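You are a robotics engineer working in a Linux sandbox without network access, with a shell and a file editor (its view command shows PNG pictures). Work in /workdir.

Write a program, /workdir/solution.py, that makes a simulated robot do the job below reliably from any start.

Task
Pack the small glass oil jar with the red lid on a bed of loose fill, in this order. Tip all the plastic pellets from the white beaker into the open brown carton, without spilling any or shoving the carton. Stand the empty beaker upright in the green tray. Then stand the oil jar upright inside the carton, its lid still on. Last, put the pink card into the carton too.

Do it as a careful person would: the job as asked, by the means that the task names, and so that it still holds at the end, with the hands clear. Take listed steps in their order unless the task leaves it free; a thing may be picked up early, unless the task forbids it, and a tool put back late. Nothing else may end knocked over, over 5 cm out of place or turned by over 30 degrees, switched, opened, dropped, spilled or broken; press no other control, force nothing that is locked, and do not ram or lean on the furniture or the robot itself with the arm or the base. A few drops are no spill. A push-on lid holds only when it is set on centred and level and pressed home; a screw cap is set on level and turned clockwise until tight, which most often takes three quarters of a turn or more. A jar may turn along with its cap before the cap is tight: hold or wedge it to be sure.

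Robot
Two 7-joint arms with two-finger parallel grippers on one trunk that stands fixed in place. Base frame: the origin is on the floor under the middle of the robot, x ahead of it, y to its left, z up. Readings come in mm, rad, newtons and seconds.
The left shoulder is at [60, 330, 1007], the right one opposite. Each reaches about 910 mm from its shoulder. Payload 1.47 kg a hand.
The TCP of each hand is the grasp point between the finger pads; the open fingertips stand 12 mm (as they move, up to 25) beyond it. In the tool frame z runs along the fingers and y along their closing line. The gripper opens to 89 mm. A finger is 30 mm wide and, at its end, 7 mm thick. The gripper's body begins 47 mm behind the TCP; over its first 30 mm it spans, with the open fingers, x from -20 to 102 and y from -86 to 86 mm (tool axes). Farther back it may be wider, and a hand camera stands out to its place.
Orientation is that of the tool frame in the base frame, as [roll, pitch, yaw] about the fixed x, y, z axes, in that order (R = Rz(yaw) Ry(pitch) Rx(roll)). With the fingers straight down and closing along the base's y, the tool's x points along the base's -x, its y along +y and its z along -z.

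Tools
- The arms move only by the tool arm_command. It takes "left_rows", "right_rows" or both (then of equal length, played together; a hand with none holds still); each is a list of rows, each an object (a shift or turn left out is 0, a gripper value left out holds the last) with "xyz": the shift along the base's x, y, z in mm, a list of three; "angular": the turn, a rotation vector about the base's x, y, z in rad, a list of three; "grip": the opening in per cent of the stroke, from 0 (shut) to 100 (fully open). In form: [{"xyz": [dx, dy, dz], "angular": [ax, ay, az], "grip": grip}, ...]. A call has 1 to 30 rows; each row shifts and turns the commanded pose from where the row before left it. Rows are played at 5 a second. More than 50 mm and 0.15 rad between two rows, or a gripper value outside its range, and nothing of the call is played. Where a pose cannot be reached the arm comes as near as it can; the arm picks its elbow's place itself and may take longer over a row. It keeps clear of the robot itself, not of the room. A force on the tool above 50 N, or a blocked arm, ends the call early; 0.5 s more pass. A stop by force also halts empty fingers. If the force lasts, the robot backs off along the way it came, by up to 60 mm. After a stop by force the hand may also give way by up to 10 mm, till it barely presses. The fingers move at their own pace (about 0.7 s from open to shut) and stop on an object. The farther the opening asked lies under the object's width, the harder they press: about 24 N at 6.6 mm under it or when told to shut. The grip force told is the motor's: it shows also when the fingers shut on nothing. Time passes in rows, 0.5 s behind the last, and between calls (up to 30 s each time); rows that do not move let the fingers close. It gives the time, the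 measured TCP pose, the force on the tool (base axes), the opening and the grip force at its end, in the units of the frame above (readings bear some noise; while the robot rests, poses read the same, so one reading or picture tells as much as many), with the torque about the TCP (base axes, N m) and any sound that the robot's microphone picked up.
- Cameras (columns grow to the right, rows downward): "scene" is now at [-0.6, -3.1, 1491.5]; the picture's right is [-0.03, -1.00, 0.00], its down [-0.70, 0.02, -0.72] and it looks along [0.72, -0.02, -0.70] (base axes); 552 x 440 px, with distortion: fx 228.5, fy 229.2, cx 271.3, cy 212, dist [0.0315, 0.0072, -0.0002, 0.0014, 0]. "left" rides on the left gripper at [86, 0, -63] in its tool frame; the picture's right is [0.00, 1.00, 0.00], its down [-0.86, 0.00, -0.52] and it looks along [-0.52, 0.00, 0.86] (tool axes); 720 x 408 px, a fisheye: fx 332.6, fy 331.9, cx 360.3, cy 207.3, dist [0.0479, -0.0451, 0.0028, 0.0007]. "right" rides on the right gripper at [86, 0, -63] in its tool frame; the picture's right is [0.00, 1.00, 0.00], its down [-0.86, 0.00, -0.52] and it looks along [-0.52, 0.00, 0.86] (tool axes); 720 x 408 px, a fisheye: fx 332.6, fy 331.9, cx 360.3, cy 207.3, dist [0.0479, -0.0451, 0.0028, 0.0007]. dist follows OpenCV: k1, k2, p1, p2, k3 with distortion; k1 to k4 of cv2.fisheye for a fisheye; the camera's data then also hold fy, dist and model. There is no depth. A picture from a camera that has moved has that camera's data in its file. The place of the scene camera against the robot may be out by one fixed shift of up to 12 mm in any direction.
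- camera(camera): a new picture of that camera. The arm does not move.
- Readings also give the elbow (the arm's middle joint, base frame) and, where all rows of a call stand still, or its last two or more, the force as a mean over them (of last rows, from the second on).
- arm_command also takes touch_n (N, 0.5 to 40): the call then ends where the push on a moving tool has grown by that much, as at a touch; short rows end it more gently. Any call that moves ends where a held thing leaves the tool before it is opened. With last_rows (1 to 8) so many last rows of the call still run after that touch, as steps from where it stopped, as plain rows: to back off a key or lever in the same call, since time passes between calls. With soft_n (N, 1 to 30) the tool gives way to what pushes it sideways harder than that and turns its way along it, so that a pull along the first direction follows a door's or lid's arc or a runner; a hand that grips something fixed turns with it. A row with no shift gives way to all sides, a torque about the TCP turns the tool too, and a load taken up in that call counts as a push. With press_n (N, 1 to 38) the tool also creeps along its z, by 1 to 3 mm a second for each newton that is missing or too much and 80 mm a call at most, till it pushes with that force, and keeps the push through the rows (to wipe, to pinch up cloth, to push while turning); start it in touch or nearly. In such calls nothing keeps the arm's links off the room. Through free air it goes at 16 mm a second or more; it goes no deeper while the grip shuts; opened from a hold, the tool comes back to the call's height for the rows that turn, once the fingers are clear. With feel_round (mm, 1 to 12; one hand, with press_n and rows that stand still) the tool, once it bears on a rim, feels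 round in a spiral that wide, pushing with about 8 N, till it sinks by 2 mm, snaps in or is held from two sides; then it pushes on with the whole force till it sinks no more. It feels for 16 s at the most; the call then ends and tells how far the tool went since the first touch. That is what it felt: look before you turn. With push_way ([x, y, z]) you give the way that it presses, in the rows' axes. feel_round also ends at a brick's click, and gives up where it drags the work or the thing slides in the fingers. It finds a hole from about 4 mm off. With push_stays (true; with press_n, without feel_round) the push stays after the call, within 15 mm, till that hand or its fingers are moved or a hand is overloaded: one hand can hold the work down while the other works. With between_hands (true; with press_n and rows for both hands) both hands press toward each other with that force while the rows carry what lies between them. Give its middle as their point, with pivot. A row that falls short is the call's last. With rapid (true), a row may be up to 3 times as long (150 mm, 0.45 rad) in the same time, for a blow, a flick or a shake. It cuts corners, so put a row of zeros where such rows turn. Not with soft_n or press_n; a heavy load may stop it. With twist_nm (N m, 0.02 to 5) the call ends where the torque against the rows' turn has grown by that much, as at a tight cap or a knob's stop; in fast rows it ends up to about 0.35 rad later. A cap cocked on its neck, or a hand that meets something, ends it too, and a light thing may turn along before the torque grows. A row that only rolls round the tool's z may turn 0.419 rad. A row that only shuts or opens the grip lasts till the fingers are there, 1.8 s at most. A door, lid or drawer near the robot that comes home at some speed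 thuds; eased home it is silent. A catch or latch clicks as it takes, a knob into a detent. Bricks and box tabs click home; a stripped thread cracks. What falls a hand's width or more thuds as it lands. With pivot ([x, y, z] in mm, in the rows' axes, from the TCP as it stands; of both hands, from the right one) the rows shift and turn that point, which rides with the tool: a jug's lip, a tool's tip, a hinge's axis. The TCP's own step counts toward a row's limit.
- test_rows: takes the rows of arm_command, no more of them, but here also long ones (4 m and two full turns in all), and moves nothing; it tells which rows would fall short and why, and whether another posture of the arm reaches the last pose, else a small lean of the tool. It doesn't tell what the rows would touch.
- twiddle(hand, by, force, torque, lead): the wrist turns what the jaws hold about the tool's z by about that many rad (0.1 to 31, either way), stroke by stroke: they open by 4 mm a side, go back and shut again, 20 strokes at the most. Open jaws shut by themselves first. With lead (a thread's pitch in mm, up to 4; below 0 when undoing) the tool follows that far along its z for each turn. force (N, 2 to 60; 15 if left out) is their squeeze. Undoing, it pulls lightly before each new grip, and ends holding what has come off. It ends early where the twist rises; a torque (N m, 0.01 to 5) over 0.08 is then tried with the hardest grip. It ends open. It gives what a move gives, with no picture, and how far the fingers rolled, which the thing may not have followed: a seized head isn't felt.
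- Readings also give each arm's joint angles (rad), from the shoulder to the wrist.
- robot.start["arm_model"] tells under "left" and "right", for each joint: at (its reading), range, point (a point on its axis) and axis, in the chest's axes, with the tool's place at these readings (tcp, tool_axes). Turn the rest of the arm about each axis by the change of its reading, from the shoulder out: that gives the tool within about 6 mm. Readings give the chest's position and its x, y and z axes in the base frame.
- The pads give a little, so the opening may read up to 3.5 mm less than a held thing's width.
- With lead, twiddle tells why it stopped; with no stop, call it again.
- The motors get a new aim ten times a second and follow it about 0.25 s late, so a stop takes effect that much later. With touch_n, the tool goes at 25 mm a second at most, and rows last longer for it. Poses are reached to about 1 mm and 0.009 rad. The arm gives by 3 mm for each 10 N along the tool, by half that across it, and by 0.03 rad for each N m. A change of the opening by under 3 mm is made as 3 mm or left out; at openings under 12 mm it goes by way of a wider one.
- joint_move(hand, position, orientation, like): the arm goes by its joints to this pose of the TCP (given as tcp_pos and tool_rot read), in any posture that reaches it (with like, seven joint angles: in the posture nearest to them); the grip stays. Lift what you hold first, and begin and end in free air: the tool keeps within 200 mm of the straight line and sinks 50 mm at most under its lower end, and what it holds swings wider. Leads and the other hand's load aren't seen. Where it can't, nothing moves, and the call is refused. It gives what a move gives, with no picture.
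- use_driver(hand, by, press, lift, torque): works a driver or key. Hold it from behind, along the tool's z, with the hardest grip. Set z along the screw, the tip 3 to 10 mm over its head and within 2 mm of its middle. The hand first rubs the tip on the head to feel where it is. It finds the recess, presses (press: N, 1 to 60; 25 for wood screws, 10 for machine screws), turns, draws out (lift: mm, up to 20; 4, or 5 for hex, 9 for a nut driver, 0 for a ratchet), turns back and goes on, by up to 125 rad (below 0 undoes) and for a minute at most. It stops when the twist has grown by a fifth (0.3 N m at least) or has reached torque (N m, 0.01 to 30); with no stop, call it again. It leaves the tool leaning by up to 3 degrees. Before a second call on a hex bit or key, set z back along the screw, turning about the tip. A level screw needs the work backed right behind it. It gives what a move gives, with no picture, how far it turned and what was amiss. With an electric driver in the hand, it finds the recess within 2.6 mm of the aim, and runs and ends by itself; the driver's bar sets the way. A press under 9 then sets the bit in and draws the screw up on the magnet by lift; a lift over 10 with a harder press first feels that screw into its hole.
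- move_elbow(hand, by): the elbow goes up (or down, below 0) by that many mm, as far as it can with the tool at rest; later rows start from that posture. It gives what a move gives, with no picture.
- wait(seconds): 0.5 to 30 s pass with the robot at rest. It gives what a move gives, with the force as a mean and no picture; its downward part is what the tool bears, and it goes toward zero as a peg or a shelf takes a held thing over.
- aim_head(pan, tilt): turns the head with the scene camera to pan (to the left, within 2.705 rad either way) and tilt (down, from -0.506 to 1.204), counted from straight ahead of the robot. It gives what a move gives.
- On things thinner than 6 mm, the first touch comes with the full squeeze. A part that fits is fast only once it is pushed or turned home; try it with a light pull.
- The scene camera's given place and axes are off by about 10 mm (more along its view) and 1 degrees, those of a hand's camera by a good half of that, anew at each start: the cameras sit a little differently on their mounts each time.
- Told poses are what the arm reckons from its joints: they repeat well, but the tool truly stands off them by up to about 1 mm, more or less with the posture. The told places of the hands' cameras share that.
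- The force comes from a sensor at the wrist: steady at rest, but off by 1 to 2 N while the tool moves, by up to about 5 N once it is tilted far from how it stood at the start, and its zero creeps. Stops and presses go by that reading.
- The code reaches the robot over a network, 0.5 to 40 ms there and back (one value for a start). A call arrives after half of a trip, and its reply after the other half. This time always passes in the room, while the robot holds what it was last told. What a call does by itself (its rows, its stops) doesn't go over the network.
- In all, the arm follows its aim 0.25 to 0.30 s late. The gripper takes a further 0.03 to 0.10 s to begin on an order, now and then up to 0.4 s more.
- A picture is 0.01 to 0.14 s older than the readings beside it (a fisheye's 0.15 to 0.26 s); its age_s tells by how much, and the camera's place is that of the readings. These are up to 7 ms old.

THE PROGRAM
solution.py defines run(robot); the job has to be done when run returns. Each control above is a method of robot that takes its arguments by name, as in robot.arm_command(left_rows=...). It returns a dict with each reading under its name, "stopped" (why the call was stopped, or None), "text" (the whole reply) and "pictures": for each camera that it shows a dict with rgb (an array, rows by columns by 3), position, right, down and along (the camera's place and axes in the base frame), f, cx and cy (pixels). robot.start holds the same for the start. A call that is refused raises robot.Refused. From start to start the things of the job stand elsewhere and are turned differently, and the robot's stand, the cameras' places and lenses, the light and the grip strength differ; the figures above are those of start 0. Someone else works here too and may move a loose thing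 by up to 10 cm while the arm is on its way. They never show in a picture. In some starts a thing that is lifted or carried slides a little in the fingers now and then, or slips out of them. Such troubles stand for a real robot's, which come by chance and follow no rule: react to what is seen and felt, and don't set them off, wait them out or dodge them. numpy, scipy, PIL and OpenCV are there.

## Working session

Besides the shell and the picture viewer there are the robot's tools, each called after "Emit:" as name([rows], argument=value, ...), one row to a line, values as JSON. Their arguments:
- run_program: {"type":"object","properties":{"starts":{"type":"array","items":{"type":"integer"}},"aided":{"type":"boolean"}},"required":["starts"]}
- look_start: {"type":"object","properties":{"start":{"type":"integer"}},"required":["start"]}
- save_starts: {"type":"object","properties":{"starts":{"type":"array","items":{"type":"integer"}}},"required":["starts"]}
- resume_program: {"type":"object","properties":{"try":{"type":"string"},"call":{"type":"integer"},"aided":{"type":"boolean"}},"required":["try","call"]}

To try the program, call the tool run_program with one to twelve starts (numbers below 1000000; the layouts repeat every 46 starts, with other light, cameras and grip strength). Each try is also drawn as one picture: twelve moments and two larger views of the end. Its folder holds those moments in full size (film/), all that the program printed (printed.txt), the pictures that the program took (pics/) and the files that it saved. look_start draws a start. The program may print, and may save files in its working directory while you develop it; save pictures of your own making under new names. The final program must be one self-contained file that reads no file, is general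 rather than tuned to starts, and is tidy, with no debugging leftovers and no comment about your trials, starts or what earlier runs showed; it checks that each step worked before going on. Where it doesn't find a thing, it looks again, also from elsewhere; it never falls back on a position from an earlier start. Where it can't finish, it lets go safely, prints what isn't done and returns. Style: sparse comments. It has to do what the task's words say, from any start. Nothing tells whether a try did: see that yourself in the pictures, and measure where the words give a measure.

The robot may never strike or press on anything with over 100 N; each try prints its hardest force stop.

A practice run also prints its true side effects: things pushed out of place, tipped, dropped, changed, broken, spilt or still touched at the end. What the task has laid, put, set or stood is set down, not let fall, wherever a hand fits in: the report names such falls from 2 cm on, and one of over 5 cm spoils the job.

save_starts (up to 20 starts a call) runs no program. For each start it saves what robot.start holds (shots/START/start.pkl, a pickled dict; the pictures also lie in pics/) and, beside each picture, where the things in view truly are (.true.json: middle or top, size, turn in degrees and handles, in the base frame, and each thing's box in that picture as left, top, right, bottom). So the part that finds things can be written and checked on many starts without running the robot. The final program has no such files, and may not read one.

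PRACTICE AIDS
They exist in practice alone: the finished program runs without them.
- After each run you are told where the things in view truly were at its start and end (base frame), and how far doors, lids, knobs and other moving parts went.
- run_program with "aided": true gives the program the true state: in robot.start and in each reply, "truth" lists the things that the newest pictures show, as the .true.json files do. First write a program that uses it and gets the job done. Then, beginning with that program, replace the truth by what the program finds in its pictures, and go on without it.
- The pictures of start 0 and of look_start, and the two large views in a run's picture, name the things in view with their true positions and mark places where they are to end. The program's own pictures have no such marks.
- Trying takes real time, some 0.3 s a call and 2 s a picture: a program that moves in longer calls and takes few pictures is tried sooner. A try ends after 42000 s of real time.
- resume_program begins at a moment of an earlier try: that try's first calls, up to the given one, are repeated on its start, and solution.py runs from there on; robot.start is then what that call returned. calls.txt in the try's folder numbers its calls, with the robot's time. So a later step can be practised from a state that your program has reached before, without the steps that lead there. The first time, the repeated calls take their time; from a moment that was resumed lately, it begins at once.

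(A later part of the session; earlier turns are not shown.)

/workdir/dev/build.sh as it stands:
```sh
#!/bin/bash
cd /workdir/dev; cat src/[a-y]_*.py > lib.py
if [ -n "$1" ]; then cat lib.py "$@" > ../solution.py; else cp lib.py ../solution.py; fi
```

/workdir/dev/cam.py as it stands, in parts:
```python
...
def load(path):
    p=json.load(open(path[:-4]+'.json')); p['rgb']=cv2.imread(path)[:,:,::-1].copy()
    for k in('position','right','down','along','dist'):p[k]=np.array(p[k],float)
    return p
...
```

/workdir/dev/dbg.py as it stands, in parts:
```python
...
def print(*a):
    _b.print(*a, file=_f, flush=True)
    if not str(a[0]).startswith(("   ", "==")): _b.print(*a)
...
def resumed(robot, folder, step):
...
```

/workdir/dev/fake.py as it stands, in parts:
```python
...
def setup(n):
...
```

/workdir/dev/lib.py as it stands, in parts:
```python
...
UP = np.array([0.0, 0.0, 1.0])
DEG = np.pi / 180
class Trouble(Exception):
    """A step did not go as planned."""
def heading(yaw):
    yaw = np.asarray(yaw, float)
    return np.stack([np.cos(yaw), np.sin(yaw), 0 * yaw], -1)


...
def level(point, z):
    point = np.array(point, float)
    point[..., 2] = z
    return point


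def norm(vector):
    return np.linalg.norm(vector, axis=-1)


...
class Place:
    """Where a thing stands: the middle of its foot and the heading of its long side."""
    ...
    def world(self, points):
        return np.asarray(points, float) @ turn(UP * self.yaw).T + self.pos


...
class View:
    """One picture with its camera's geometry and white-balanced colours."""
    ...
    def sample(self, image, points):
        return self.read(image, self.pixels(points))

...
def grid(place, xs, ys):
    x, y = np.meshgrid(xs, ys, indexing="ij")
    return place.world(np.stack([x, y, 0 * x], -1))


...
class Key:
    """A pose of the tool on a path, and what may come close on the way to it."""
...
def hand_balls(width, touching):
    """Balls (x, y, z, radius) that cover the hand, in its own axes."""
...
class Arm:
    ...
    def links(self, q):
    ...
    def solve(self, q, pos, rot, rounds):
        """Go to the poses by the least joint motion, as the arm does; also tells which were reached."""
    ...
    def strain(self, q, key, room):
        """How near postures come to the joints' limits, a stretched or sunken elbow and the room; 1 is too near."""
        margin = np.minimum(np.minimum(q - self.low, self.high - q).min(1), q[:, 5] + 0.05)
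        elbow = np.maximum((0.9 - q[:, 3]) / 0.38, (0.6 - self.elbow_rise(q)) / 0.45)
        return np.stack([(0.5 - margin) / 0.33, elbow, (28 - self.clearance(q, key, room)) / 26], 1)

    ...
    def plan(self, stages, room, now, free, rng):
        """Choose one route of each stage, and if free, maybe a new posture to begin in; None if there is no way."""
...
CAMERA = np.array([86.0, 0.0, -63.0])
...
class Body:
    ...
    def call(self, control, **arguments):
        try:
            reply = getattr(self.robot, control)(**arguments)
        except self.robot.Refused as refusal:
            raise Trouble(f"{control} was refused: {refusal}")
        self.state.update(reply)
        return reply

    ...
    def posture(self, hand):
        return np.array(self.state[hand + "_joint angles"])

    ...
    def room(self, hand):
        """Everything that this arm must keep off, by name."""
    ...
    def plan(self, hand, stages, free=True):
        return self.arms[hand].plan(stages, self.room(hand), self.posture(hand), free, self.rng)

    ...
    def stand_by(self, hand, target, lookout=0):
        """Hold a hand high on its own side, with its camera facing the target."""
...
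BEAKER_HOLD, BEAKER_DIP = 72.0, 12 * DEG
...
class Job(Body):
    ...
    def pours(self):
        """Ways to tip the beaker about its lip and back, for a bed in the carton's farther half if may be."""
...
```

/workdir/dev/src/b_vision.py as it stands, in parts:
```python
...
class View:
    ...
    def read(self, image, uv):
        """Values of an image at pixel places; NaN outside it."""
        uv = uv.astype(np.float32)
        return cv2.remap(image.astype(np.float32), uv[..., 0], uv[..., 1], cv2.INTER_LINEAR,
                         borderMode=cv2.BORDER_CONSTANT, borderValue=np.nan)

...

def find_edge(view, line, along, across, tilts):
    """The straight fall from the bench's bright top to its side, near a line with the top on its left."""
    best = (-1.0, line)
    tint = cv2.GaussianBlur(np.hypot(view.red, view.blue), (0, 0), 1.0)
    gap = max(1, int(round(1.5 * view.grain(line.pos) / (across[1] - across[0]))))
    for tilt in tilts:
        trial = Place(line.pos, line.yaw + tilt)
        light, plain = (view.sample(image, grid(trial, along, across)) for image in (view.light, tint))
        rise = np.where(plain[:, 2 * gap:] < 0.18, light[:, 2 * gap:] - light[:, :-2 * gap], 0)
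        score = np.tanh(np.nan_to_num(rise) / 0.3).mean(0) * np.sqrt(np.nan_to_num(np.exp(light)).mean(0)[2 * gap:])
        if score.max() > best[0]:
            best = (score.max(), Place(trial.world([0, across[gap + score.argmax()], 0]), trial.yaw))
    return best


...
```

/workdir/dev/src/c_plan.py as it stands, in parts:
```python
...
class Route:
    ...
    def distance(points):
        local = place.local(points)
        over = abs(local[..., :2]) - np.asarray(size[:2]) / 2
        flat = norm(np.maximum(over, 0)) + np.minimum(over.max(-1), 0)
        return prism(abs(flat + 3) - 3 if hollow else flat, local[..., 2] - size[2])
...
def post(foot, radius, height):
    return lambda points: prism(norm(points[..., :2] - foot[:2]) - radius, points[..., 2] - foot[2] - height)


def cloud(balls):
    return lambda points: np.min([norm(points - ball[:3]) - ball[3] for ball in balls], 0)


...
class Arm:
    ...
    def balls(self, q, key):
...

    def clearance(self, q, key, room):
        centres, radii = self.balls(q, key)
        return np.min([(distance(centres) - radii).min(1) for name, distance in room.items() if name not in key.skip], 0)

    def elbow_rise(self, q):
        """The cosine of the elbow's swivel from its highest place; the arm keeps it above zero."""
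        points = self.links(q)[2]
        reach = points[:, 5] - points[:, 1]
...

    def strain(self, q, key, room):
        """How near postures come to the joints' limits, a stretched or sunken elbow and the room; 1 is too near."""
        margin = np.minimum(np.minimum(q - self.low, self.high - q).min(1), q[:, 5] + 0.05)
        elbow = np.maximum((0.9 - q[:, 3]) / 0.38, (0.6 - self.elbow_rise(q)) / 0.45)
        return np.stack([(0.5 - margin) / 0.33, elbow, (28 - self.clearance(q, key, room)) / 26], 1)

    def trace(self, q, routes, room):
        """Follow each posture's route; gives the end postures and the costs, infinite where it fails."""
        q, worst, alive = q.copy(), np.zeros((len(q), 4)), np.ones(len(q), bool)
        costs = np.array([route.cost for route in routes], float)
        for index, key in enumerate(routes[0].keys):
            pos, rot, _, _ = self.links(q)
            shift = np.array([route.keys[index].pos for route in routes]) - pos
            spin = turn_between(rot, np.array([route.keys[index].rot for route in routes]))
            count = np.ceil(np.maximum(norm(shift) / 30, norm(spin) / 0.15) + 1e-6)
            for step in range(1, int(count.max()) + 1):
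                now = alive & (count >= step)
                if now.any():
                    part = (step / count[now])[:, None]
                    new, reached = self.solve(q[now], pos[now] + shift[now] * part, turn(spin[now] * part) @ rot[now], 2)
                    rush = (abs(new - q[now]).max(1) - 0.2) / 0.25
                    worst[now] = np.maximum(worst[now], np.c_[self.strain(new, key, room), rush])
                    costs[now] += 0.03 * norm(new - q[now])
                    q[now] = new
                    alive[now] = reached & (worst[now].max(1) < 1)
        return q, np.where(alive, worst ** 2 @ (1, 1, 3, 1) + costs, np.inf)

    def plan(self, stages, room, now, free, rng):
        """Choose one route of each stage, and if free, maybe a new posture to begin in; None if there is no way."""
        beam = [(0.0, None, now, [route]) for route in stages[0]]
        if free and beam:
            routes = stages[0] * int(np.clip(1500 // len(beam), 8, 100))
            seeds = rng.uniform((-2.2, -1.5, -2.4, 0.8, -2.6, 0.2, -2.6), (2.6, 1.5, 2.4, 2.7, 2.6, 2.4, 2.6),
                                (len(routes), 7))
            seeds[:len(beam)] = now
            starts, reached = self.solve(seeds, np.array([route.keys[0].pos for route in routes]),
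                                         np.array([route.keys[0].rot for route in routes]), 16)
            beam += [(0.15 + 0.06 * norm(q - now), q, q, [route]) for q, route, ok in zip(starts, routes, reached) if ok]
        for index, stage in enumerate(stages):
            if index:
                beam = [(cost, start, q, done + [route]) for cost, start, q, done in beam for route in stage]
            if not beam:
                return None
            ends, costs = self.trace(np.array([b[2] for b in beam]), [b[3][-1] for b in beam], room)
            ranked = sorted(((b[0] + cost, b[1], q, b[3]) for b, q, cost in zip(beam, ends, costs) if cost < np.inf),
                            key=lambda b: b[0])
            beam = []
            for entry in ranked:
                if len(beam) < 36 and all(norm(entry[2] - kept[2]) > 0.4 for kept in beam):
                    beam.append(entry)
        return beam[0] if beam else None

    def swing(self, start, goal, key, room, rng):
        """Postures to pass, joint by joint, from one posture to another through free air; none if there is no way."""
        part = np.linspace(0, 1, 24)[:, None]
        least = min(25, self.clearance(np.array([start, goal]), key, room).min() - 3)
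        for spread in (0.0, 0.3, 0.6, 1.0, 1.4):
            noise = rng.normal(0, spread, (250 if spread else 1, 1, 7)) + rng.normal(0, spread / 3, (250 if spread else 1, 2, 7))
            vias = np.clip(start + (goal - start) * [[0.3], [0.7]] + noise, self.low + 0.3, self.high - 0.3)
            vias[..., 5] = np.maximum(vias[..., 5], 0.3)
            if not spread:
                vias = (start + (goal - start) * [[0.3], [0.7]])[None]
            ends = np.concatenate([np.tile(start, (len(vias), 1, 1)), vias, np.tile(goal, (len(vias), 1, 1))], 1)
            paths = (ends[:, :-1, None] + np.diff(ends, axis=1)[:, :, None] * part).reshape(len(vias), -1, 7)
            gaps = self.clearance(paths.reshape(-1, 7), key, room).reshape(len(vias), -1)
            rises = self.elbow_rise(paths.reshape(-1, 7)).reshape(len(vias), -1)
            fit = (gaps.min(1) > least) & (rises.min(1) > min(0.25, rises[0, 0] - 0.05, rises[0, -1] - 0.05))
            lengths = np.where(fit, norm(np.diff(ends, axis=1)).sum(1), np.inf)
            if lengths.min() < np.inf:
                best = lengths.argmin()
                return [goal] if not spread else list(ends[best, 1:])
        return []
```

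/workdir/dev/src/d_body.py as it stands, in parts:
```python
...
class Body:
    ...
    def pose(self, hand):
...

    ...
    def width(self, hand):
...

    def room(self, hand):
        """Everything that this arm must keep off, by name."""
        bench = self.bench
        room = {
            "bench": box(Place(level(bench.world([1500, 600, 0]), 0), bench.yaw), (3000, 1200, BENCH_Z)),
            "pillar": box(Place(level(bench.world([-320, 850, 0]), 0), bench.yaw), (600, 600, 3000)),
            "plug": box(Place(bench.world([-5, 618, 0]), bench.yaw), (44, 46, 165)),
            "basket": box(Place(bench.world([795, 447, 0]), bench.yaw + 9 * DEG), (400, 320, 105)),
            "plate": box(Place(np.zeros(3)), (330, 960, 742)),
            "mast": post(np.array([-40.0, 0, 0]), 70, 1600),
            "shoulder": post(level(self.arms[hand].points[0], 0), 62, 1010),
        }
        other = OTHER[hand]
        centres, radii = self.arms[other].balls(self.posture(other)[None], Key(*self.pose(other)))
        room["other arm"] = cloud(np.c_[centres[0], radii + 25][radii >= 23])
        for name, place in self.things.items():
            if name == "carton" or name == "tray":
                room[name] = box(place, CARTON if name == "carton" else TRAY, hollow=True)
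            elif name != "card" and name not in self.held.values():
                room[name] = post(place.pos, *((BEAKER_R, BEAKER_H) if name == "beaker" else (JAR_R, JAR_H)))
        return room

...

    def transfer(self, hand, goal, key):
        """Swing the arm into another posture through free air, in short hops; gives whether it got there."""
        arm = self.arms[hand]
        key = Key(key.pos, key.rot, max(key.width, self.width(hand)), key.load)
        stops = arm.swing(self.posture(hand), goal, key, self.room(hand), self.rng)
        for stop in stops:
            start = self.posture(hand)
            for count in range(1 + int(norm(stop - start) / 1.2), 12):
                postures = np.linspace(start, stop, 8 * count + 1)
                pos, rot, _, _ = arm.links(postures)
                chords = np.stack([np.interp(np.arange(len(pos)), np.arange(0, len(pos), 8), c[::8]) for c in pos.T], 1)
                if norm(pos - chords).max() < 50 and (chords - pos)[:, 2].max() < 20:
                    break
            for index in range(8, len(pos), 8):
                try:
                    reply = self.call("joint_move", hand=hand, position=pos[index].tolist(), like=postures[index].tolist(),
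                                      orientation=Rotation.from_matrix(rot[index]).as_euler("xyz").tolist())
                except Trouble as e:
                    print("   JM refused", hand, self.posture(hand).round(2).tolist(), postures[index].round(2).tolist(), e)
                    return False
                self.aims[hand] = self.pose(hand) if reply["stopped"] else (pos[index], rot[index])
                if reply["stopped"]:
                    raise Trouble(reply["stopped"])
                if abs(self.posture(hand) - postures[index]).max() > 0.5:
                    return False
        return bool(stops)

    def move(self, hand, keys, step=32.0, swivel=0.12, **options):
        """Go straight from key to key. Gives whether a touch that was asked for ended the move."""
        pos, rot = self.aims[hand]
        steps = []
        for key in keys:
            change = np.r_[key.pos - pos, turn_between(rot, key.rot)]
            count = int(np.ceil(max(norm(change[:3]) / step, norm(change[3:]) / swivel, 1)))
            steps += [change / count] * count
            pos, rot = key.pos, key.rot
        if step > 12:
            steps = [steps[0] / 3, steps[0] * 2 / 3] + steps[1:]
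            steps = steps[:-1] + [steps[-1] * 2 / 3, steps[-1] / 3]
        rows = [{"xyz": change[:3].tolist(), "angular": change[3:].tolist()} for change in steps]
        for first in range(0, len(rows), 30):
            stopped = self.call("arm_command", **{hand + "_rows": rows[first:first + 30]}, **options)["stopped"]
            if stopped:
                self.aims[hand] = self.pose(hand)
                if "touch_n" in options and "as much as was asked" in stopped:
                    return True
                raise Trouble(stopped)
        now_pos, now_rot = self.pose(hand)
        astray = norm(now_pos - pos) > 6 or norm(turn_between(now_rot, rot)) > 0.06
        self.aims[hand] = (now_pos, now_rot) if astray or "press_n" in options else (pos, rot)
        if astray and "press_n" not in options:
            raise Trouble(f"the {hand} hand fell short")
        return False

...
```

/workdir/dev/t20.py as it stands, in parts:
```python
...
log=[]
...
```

```bash
cd /workdir/runs/024_start15; cat dbg.txt | cut -c1-400
```

```text
   X start [-0.31  0.55  0.86  2.03 -2.28  1.12  2.31] [ 700.3 -146.3  952.2] rise [0.92] [245.1, -347.2, 1240.0] [[-0.73 -0.71 -3.84]]
   plan [20, 49] (1.29, 'direct') (0.4s)
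   pred [ 0.53  0.71  1.07  1.96 -1.69  2.    2.42] [0.05]
   INHAND 17 beaker [-5.72 -0.4   5.79] tilt 1 tooltilt -12 0 w 83.7
   X key [ 0.53  0.7   1.06  1.96 -1.68  2.    2.42] [374.   93.6 952.3] rise [0.82] [216.0, -184.0, 1214.0] [[-0.4  -0.5  -1.35]]
   pred [ 0.59  0.74  1.02  1.93 -1.61  2.11  1.88] [0.02]
   X key [ 0.59  0.72  1.01  1.94 -1.6   2.1   1.88] [365.7  69.8 946. ] rise [0.83] [213.9, -172.9, 1207.9] [[-1.54 -0.5  -1.22]]
   pred [ 0.7   0.82  0.92  1.83 -1.62  2.23  1.3 ] [0.26]
   X key [ 0.71  0.81  0.91  1.84 -1.61  2.22  1.31] [366.   69.6 939.1] rise [0.82] [210.7, -145.0, 1185.1] [[-1.17 -0.49  0.27]]
   pred [ 0.78  0.88  0.85  1.76 -1.67  2.28  0.94] [0.68]
   X key [ 1.87  0.74 -0.55  1.8  -1.03  1.57  0.82] [369.1  80.2 936.6] rise [0.94] [18.0, -101.9, 1193.0] [[-2.07 -0.74  3.31]]
   pred [ 0.92  0.96  0.7   1.61 -1.82  2.28  0.12] [0.58]
   X the right hand fell short 4]
right_tool_rot: [1.564, -0.007, 1.032]
right_force: [-0.4, -1.6, -1.9]
right_ft_torque: [0.0, -0.06, 0.23]
right_gripper_width: 82.9
right_grasp_force: 21.0
right_joint angles: [1.871, 0.74, -0.553, 1.799, -1.035, 1.574, 0.819]
right_elbow: [18.1, -101.0, 1193.3]
right hand out of reach, approached as far as the arm can: row 1 (row 1: the arm would meet the other arm; short by 4.0 mm and 0.07 rad)
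right joints allow a turn about the tool's z of: [2.269, -0.175]
chest position: [-0.2, 0.0, 1007.0]
chest axes: [[1.0, 0.0, 0.0], [0.0, 1.0, 0.0], [0.0, 0.0, 1.0]]
head pan, tilt: [-0.084, 0.838]
   X key [ 1.87  0.74 -0.55  1.8  -1.03  1.57  0.82] [369.2  80.3 936.4] rise [0.94] [18.1, -101.0, 1193.3] [[-2.07 -0.74  3.31]]
```

```bash
cd /workdir/dev; cat > t24.py <<'EOF'
from fake import *
import sys
np.set_printoptions(precision=2,suppress=True,linewidth=200)
j=setup(int(sys.argv[1]));R,L='right','left'
j.stand_by(R,j.bench.world([400,200,0]));j.stand_by(L,j.bench.world([200,250,0]))
a=j.arms[R];room=j.room(R)
print(j.arms[L].links(j.posture(L)[None])[2][0].round())
for r in j.pours():
    b=j.plan(R,[[r]])
    k=r.keys[0];yaw=np.arctan2(k.rot[1,2],k.rot[0,2])/DEG
    q=a.solve(np.array([[0.5,0.7,1,2,-1.7,2,2.4]]),r.keys[0].pos[None],r.keys[0].rot[None],30)[0]
    gaps={}
    for k in r.keys[:5]:
        own=np.vstack([hand_balls(89,False),k.load]);c=k.pos+own[:,:3]@k.rot.T
        g=room['carton'](c)-own[:,3];gaps[g.min().round()]=own[g.argmin()].round()
    print(round(yaw),r.keys[0].pos.round(),round(r.cost,2),None if not b else (round(b[0],2),b[1]),min(gaps),gaps[min(gaps)])
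EOF
./build.sh; python t24.py 15
```

```text
[[  60.  330. 1007.]
 [  60.  330. 1007.]
 [ -65.  311. 1271.]
 [ -18.  312. 1294.]
 [ 320.  319. 1392.]
 [ 320.  319. 1392.]
 [ 392.  325. 1292.]]
-19 [376.  95. 952.] 0.27 (np.float64(1.4), array([ 1.09,  0.44,  0.35,  1.96, -1.41,  1.64,  2.41])) 16.0 [  0. -70. -49.  16.]
-19 [444. 292. 952.] 0.27 None 14.0 [  0.  70. -49.  16.]
-4 [403.  89. 952.] 0.27 (np.float64(1.63), array([ 0.55,  0.36,  0.8 ,  2.21, -1.73,  1.49,  2.42])) 14.0 [  0. -70. -49.  16.]
11 [430.  91. 952.] 0.27 (np.float64(2.21), array([ 0.41,  0.21,  0.75,  2.34, -2.01,  1.15,  2.48])) 10.0 [  0. -70. -49.  16.]
26 [456.  99. 952.] 0.27 (np.float64(2.06), array([-0.25,  0.36,  1.26,  2.38, -2.46,  1.02,  2.46])) 11.0 [  0. -70. -49.  16.]
41 [479. 113. 952.] 0.27 (np.float64(1.65), array([-0.5 ,  0.74,  1.38,  2.31, -2.85,  0.84,  2.24])) 26.0 [  0. -70. -49.  16.]
56 [497. 133. 952.] 0.27 None 29.0 [  70.    0. -100.   14.]
71 [509. 157. 952.] 0.27 (np.float64(1.57), array([-0.37,  1.01,  1.33,  1.84,  2.55,  0.16,  2.69])) 32.0 [  70.    0. -100.   14.]
86 [515. 184. 952.] 0.27 None 28.0 [-59. -28.  15.  12.]
101 [514. 211. 952.] 0.27 None 24.0 [   0.    0. -257.   48.]
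-16 [478.   4. 952.] 0.3 (np.float64(1.42), array([ 0.33,  0.34,  0.82,  2.23, -1.72,  1.49,  2.43])) 16.0 [  0. -70. -49.  16.]
-16 [535. 204. 952.] 0.3 None 17.0 [  0.  70. -49.  16.]
-1 [508. 207. 952.] 0.3 None 27.0 [   0.    0. -217.   46.]
14 [481. 203. 952.] 0.3 None 31.0 [-59.  28.  15.  12.]
29 [456. 193. 952.] 0.3 None 30.0 [  70.    0. -100.   14.]
44 [435. 176. 952.] 0.3 None 29.0 [  70.    0. -100.   14.]
59 [418. 155. 952.] 0.3 (np.float64(3.75), array([ 2.17,  0.5 , -1.29,  2.32,  2.87,  0.78, -2.49])) 18.0 [  0.  70. -49.  16.]
74 [408. 130. 952.] 0.3 (np.float64(2.48), array([ 1.76,  0.19, -1.  ,  2.39,  2.43,  0.91, -2.59])) 10.0 [  0.  70. -49.  16.]
89 [404. 103. 952.] 0.3 (np.float64(2.14), array([ 0.07,  0.16,  0.55,  2.35,  1.93,  0.96, -2.56])) 11.0 [  0.  70. -49.  16.]
104 [408.  76. 952.] 0.3 (np.float64(1.62), array([-0.08,  0.28,  0.56,  2.23,  1.52,  1.15, -2.45])) 15.0 [  0.  70. -49.  16.]
```

```bash
cd /workdir/dev; sed -n 126,136p ../runs/022_start8/calls.txt | tr '\n' ';'; cat > x9.py <<'EOF'

def run(robot):
    np.set_printoptions(precision=2)
    job = resumed(robot, "022_start8", "pack_card"); arm = job.arms["right"]
    a = job.posture("right"); b = np.array([1.41, -0.67, -1.6, 2.66, 1.94, 1.22, -1.56])
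    print("   now", a)
    def go(x):
        p, R, pts, _ = arm.links(x[None])
        print("   strain", arm.strain(x[None], Key(p[0], R[0]), job.room("right")), pts[0].round().tolist(), p[0])
        try:
            r = job.call("joint_move", hand="right", position=p[0].tolist(), orientation=Rotation.from_matrix(R[0]).as_euler("xyz").tolist(), like=x.tolist())
            print("   X like", x, "got", job.posture("right"))
        except Trouble as e: print("   X", x, e)
    for t in (0.33, 0.66, 1.0): go(a + t * (b - a))
    go(np.array([1.03, -0.45, -1.08, 2.52, 1.35, 1.23, -0.87])); go(b)
EOF
./build.sh dbg.py x9.py
```

```text
126 230.9 s arm_command;127 232.0 s wait;128 232.0 s camera;129 238.2 s arm_command;130 239.9 s joint_move;131 241.5 s joint_move;132 243.1 s joint_move;133 244.6 s joint_move;134 246.1 s wait;135 247.1 s wait;136 248.3 s arm_command;
```

Emit:
resume_program(try="022_start8", call=132, aided=true)

```text
start 8: the program ran to its end; ended at 249 s after 5 calls; force stops 0; side effects: none; picture: runs/025_start8/film.png
truly, at the start (base frame, mm): pellet beaker middle [602.0, -147.0, 785.0], turned 13.0 degrees; packing carton middle [527.0, 195.0, 780.0], turned -43.0 degrees; tray middle [823.0, -295.0, 737.0], turned 133.0 degrees; oil jar middle [691.0, 338.0, 782.0], turned 130.0 degrees; lot card middle [493.0, -61.0, 721.0], turned -165.0 degrees
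truly, at the end (base frame, mm): pellet beaker middle [830.0, -300.0, 789.0], turned 24.0 degrees; packing carton middle [527.0, 195.0, 780.0], turned -43.0 degrees; tray middle [821.0, -294.0, 737.0], turned 133.0 degrees; oil jar middle [582.0, 148.0, 798.0], turned 155.0 degrees; lot card middle [602.0, -243.0, 721.0], turned -165.0 degrees; lid middle [582.0, 147.0, 864.0], turned 155.0 degrees
```

```bash
cd /workdir/runs/025_start8; cat dbg.txt | cut -c1-500
```

```text
   now [ 0.66 -0.26 -0.56  2.37  0.74  1.2  -0.17]
   strain [[-0.59 -0.76 -5.73]] [[60.0, -330.0, 1007.0], [60.0, -330.0, 1007.0], [-9.0, -418.0, 1278.0], [42.0, -420.0, 1290.0], [360.0, -364.0, 1153.0], [360.0, -364.0, 1153.0], [425.0, -280.0, 1090.0]] [ 426.95 -135.38 1052.39]
   X like [ 0.91 -0.39 -0.9   2.47  1.14  1.2  -0.63] got [ 0.87 -0.38 -0.88  2.46  1.15  1.22 -0.64]
   strain [[-0.3  -0.59 -5.3 ]] [[60.0, -330.0, 1007.0], [60.0, -330.0, 1007.0], [0.0, -465.0, 1260.0], [52.0, -472.0, 1269.0], [348.0, -393.0, 1099.0], [348.0, -393.0, 1099.0], [424.0, -303.0, 1061.0]] [ 462.51 -161.2  1091.6 ]
   X like [ 1.16 -0.53 -1.25  2.56  1.53  1.21 -1.09] got [ 1.14 -0.5  -1.24  2.56  1.54  1.24 -1.09]
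   strain [[ 0.   -0.41 -4.74]] [[60.0, -330.0, 1007.0], [60.0, -330.0, 1007.0], [31.0, -509.0, 1237.0], [82.0, -519.0, 1236.0], [333.0, -397.0, 1022.0], [333.0, -397.0, 1022.0], [418.0, -312.0, 994.0]] [ 508.3  -210.62 1057.08]
   X like [ 1.41 -0.67 -1.6   2.66  1.94  1.22 -1.56] got [ 1.41 -0.66 -1.6   2.66  1.94  1.23 -1.56]
   strain [[-0.42 -0.69 -5.54]] [[60.0, -330.0, 1007.0], [60.0, -330.0, 1007.0], [-6.0, -439.0, 1271.0], [46.0, -444.0, 1282.0], [354.0, -381.0, 1126.0], [354.0, -381.0, 1126.0], [422.0, -291.0, 1077.0]] [ 440.1  -142.04 1077.41]
   X like [ 1.03 -0.45 -1.08  2.52  1.35  1.23 -0.87] got [ 1.05 -0.46 -1.09  2.52  1.34  1.22 -0.87]
   strain [[ 0.   -0.41 -4.74]] [[60.0, -330.0, 1007.0], [60.0, -330.0, 1007.0], [31.0, -509.0, 1237.0], [82.0, -519.0, 1236.0], [333.0, -397.0, 1022.0], [333.0, -397.0, 1022.0], [418.0, -312.0, 994.0]] [ 508.3  -210.62 1057.08]
   X [ 1.41 -0.67 -1.6   2.66  1.94  1.22 -1.56] joint_move was refused: it found no way there; nothing moved
```

```bash
cd /workdir/dev; ./build.sh; cat > t25.py <<'EOF'
from lib import *
import cam,glob,re
C=np.array([[0,1,0],[-.857,0,-.515],[-.515,0,.857]]).T
tiles=[]
for d in sorted(glob.glob('/workdir/runs/02[23]_start*')):
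    out=[]
    for f in sorted(glob.glob(d+'/pics/*_right.png')):
        p=cam.load(f);v=View(p);rot=Rotation.from_matrix(v.axes@C.T).as_matrix();pos=v.pos-rot@CAMERA
        if abs(rot[2,2]+np.sin(12*DEG))>.02 or abs(rot[2,1])>.02 or not 930<pos[2]<960: continue
        way=level(rot[:,2],0);way/=norm(way)
        foot=pos+2*way-UP*BEAKER_HOLD
        ticks=np.arange(-40,40.1,.5)
        pts=grid(Place(foot+UP*10,np.arctan2(way[1],way[0])),ticks,ticks)
        g=v.sample(np.log(v.rgb.mean(2)+8),pts)
        gg=np.nan_to_num(g,nan=np.nanmedian(g))
        s=cv2.GaussianBlur(gg,(0,0),4)
        xx,xy=np.gradient(np.gradient(s,axis=0));yy=np.gradient(np.gradient(s,axis=1),axis=1)
        b=-((xx+yy)/2+np.hypot((xx-yy)/2,xy))*16
        X,Y=np.meshgrid(ticks,ticks,indexing='ij');m=(np.hypot(X,Y)<31)&(X>-8)
        out.append(f'{b[m].max():.3f}')
        if len(out) in(2,3):
            t=np.clip((gg-np.median(gg[m]))*200+110,0,255).astype(np.uint8);t=cv2.cvtColor(t,cv2.COLOR_GRAY2BGR)
            cv2.drawContours(t,cv2.findContours(m.astype(np.uint8),0,1)[0],-1,(0,255,0),1);t=t[::-1].copy();cv2.putText(t,out[-1],(2,12),0,.45,(0,0,255),1);tiles.append(t)
    print(d[-11:],out)
cv2.imwrite('o.png',cam.grid(tiles,8))
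EOF
python t25.py
```

```text
/022_start3 ['0.040', '0.223', '0.202', '0.020', '0.021', '0.037']
/022_start5 ['0.036', '0.263', '0.241', '0.019', '0.014', '0.038']
/022_start6 ['0.060', '0.252', '0.262', '0.023', '0.032', '0.057']
/022_start8 ['0.038', '0.237', '0.261', '0.019', '0.019', '0.054']
023_start10 ['0.034', '0.266', '0.290', '0.035', '0.035', '0.045']
023_start11 ['0.018', '0.301', '0.270', '0.020', '0.026', '0.053']
023_start12 ['0.038', '0.266', '0.258', '0.024', '0.032', '0.040']
023_start13 ['0.047', '0.255', '0.304', '0.028', '0.020', '0.041']
023_start14 ['0.030', '0.283', '0.271', '0.025', '0.022', '0.035']
023_start15 ['0.115', '0.289', '0.279', '0.064', '0.059', '0.068', '0.066', '0.067']
023_start16 ['0.034', '0.296', '0.276', '0.031', '0.029', '0.041']
023_start17 ['0.031', '0.242', '0.271', '0.022', '0.029', '0.042']
023_start18 ['0.048', '0.240', '0.255', '0.027', '0.024', '0.038']
023_start19 ['0.032', '0.242', '0.253', '0.025', '0.029', '0.035']
023_start20 ['0.036', '0.342', '0.352', '0.024', '0.034', '0.045']
/023_start9 ['0.028', '0.305', '0.280', '0.028', '0.027', '0.048']
```

View /workdir/dev/o.png

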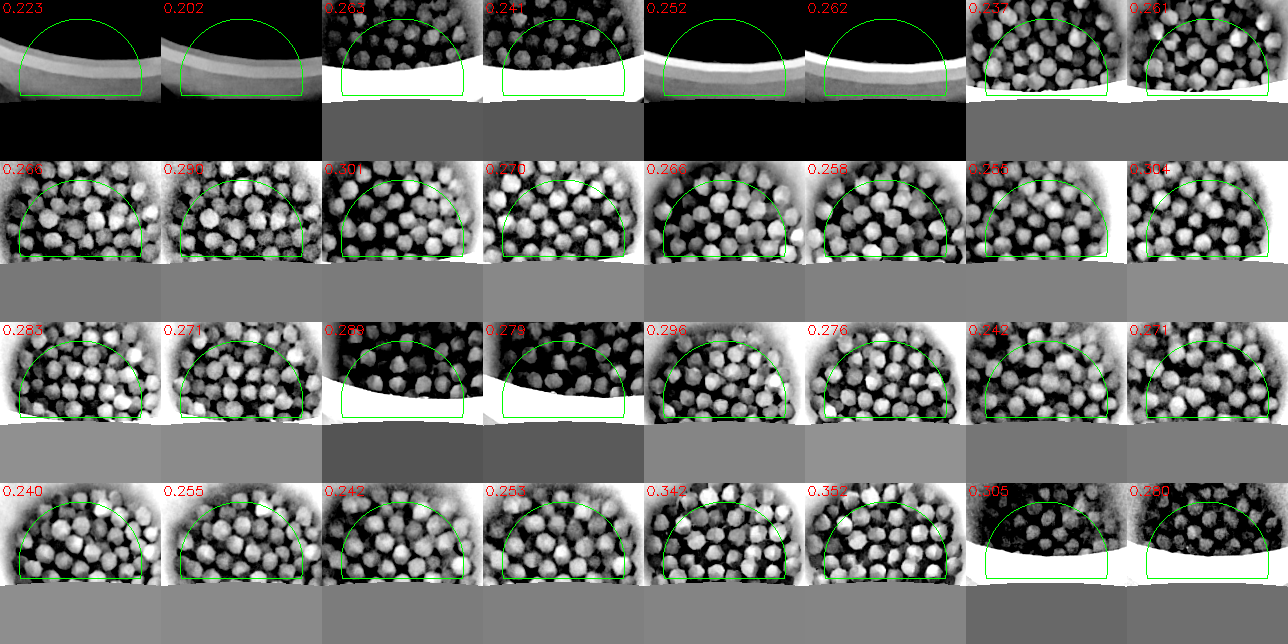

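```bash
cd /workdir/dev; cp -r src src_v1; python - <<'EOF'
def sub(p, a, b):
    s=open(p).read(); assert s.count(a)==1, (p, a, s.count(a)); open(p,'w').write(s.replace(a,b))

p='src/b_vision.py'
sub(p, '''def find_edge(view,''', '''def pellets_show(view, foot, yaw):
    """Whether there are round bright spots on the beaker's floor, in the part that is seen along this heading."""
    ticks = np.arange(-40, 40.1, 0.5)
    light = view.sample(np.log(view.rgb.mean(2) + 8), grid(Place(foot + UP * 10, yaw), ticks, ticks))
    light = cv2.GaussianBlur(np.nan_to_num(light, nan=np.nanmedian(light)), (0, 0), 4)
    (xx, xy), (_, yy) = (np.gradient(slope) for slope in np.gradient(light))
    roundness = -(xx + yy) / 2 - np.hypot((xx - yy) / 2, xy)
    x, y = np.meshgrid(ticks, ticks, indexing="ij")
    return roundness[(np.hypot(x, y) < 31) & (x > -8)].max() > 0.008


def find_edge(view,''')

p='src/c_plan.py'
sub(p, '''    def clearance(self, q, key, room):
        centres, radii = self.balls(q, key)
        return np.min([(distance(centres) - radii).min(1) for name, distance in room.items() if name not in key.skip], 0)
''', '''    def gaps(self, q, key, room):
        """For each posture, the gap to each part of the room."""
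        centres, radii = self.balls(q, key)
        return np.stack([(room[name](centres) - radii).min(1) for name in room if name not in key.skip], 1)
''')
sub(p, '''        return np.stack([(0.5 - margin) / 0.33, elbow, (28 - self.clearance(q, key, room)) / 26], 1)

    def trace(self, q, routes, room):
        """Follow each posture's route; gives the end postures and the costs, infinite where it fails."""
''', '''        return np.c_[(0.5 - margin) / 0.33, elbow, (28 - self.gaps(q, key, room)) / 26]

    def trace(self, q, routes, room, borne=-np.inf):
        """Follow each posture's route; gives the end postures and the costs, infinite where it fails.

        On the way to the first key, strains up to those already borne do not bar the route.
        """
''')
sub(p, '''                    worst[now] = np.maximum(worst[now], np.c_[self.strain(new, key, room), rush])
''', '''                    strain = self.strain(new, key, room)
                    if not index:
                        strain = np.where(strain < borne + 0.05, np.minimum(strain, 0.9), strain)
                    worst[now] = np.maximum(worst[now], np.c_[strain[:, :2], strain[:, 2:].max(1), rush])
''')
sub(p, '''            ends, costs = self.trace(np.array([b[2] for b in beam]), [b[3][-1] for b in beam], room)
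''', '''            borne = -np.inf if index else self.strain(now[None], stage[0].keys[0], room)
            ends, costs = self.trace(np.array([b[2] for b in beam]), [b[3][-1] for b in beam], room, borne)
''')
s=open(p).read(); i=s.index('    def swing(')
open(p,'w').write(s[:i]+'''    def swing(self, start, goal, key, room, rng):
        """Postures to pass, joint by joint, from one posture to another through free air; none if there is no way."""
        part = np.linspace(0, 1, 24)[:, None]
        least = min(25, self.gaps(np.array([start, goal]), key, room).min() - 3)
        for spread in (0.0, 0.3, 0.6, 1.0, 1.4):
            count = 250 if spread else 1
            vias = start + (goal - start) * np.tile([[0.3], [0.7]], (count, 1, 1))
            if spread:
                vias += rng.normal(0, spread, (count, 1, 7)) + rng.normal(0, spread / 3, (count, 2, 7))
                vias = np.clip(vias, self.low + 0.3, self.high - 0.3)
                vias[..., 5] = np.maximum(vias[..., 5], 0.3)
            ends = np.concatenate([np.tile(start, (count, 1, 1)), vias, np.tile(goal, (count, 1, 1))], 1)
            paths = (ends[:, :-1, None] + np.diff(ends, axis=1)[:, :, None] * part).reshape(-1, 7)
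            gaps = self.gaps(paths, key, room).reshape(count, -1)
            rises = self.elbow_rise(paths).reshape(count, -1)
            fit = (gaps.min(1) > least) & (rises.min(1) > min(0.25, rises[0, 0] - 0.05, rises[0, -1] - 0.05))
            lengths = np.where(fit, norm(np.diff(ends, axis=1)).sum(1), np.inf)
            if fit.any():
                return list(ends[lengths.argmin(), 1:]) if spread else [goal]
        return []


''')

p='src/d_body.py'
sub(p, '''        centres, radii = self.arms[other].balls(self.posture(other)[None], Key(*self.pose(other)))
        room["other arm"] = cloud(np.c_[centres[0], radii + 25][radii >= 23])
''', '''        arm, posture = self.arms[other], self.posture(other)[None]
        centres, radii = arm.balls(posture, Key(*self.pose(other)))
        upper = np.linspace(arm.points[0], arm.links(posture)[2][0, 3], 4)[:3]
        room["other arm"] = cloud(np.r_[np.c_[centres[0], radii + 25][radii >= 23], np.c_[upper, np.full(3, 100)]])
        room["other shoulder"] = post(level(arm.points[0], 0), 95, 1010)
''')
s=open(p).read(); i=s.index('    def transfer('); j=s.index('    def move(')
open(p,'w').write(s[:i]+'''    def transfer(self, hand, goal, key):
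        """Swing the arm into another posture through free air; gives whether it got there."""
        key = Key(key.pos, key.rot, max(key.width, self.width(hand)), key.load)
        stops = self.arms[hand].swing(self.posture(hand), goal, key, self.room(hand), self.rng)
        return bool(stops) and all(self.hop(hand, self.posture(hand), stop) for stop in stops)

    def hop(self, hand, start, goal):
        """Turn the joints evenly from one posture to another, in parts if the way is long, bent or refused."""
        pos, rot, _, _ = self.arms[hand].links(np.linspace(start, goal, 9))
        bend, length = pos - np.linspace(pos[0], pos[-1], 9), norm(goal - start)
        if length < 1.25 and norm(bend).max() < 50 and bend[:, 2].min() > -20:
            try:
                reply = self.call("joint_move", hand=hand, position=pos[-1].tolist(), like=goal.tolist(),
                                  orientation=Rotation.from_matrix(rot[-1]).as_euler("xyz").tolist())
            except Trouble:
                if length < 0.3:
                    return False
            else:
                self.aims[hand] = self.pose(hand) if reply["stopped"] else (pos[-1], rot[-1])
                if reply["stopped"]:
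                    raise Trouble(reply["stopped"])
                return abs(self.posture(hand) - goal).max() < 0.5
        stops = np.linspace(start, goal, max(3, 2 + int(length / 1.2)))
        return all(self.hop(hand, *pair) for pair in zip(stops, stops[1:]))

'''+s[j:])
sub(p, '''        self.aims[hand] = (now_pos, now_rot) if astray or "press_n" in options else (pos, rot)
        if astray and "press_n" not in options:
''', '''        self.aims[hand] = (now_pos, now_rot) if astray else (pos, rot)
        if astray:
''')
EOF
grep -n "clearance" src/* t20.py dbg.py
```

```text
t20.py:14:            q,_=a.solve(q,p+(k.pos-p)*i/n,turn(turn_between(R,k.rot)*i/n)@R,3);gap=min(gap,a.clearance(q,k,room)[0])
```

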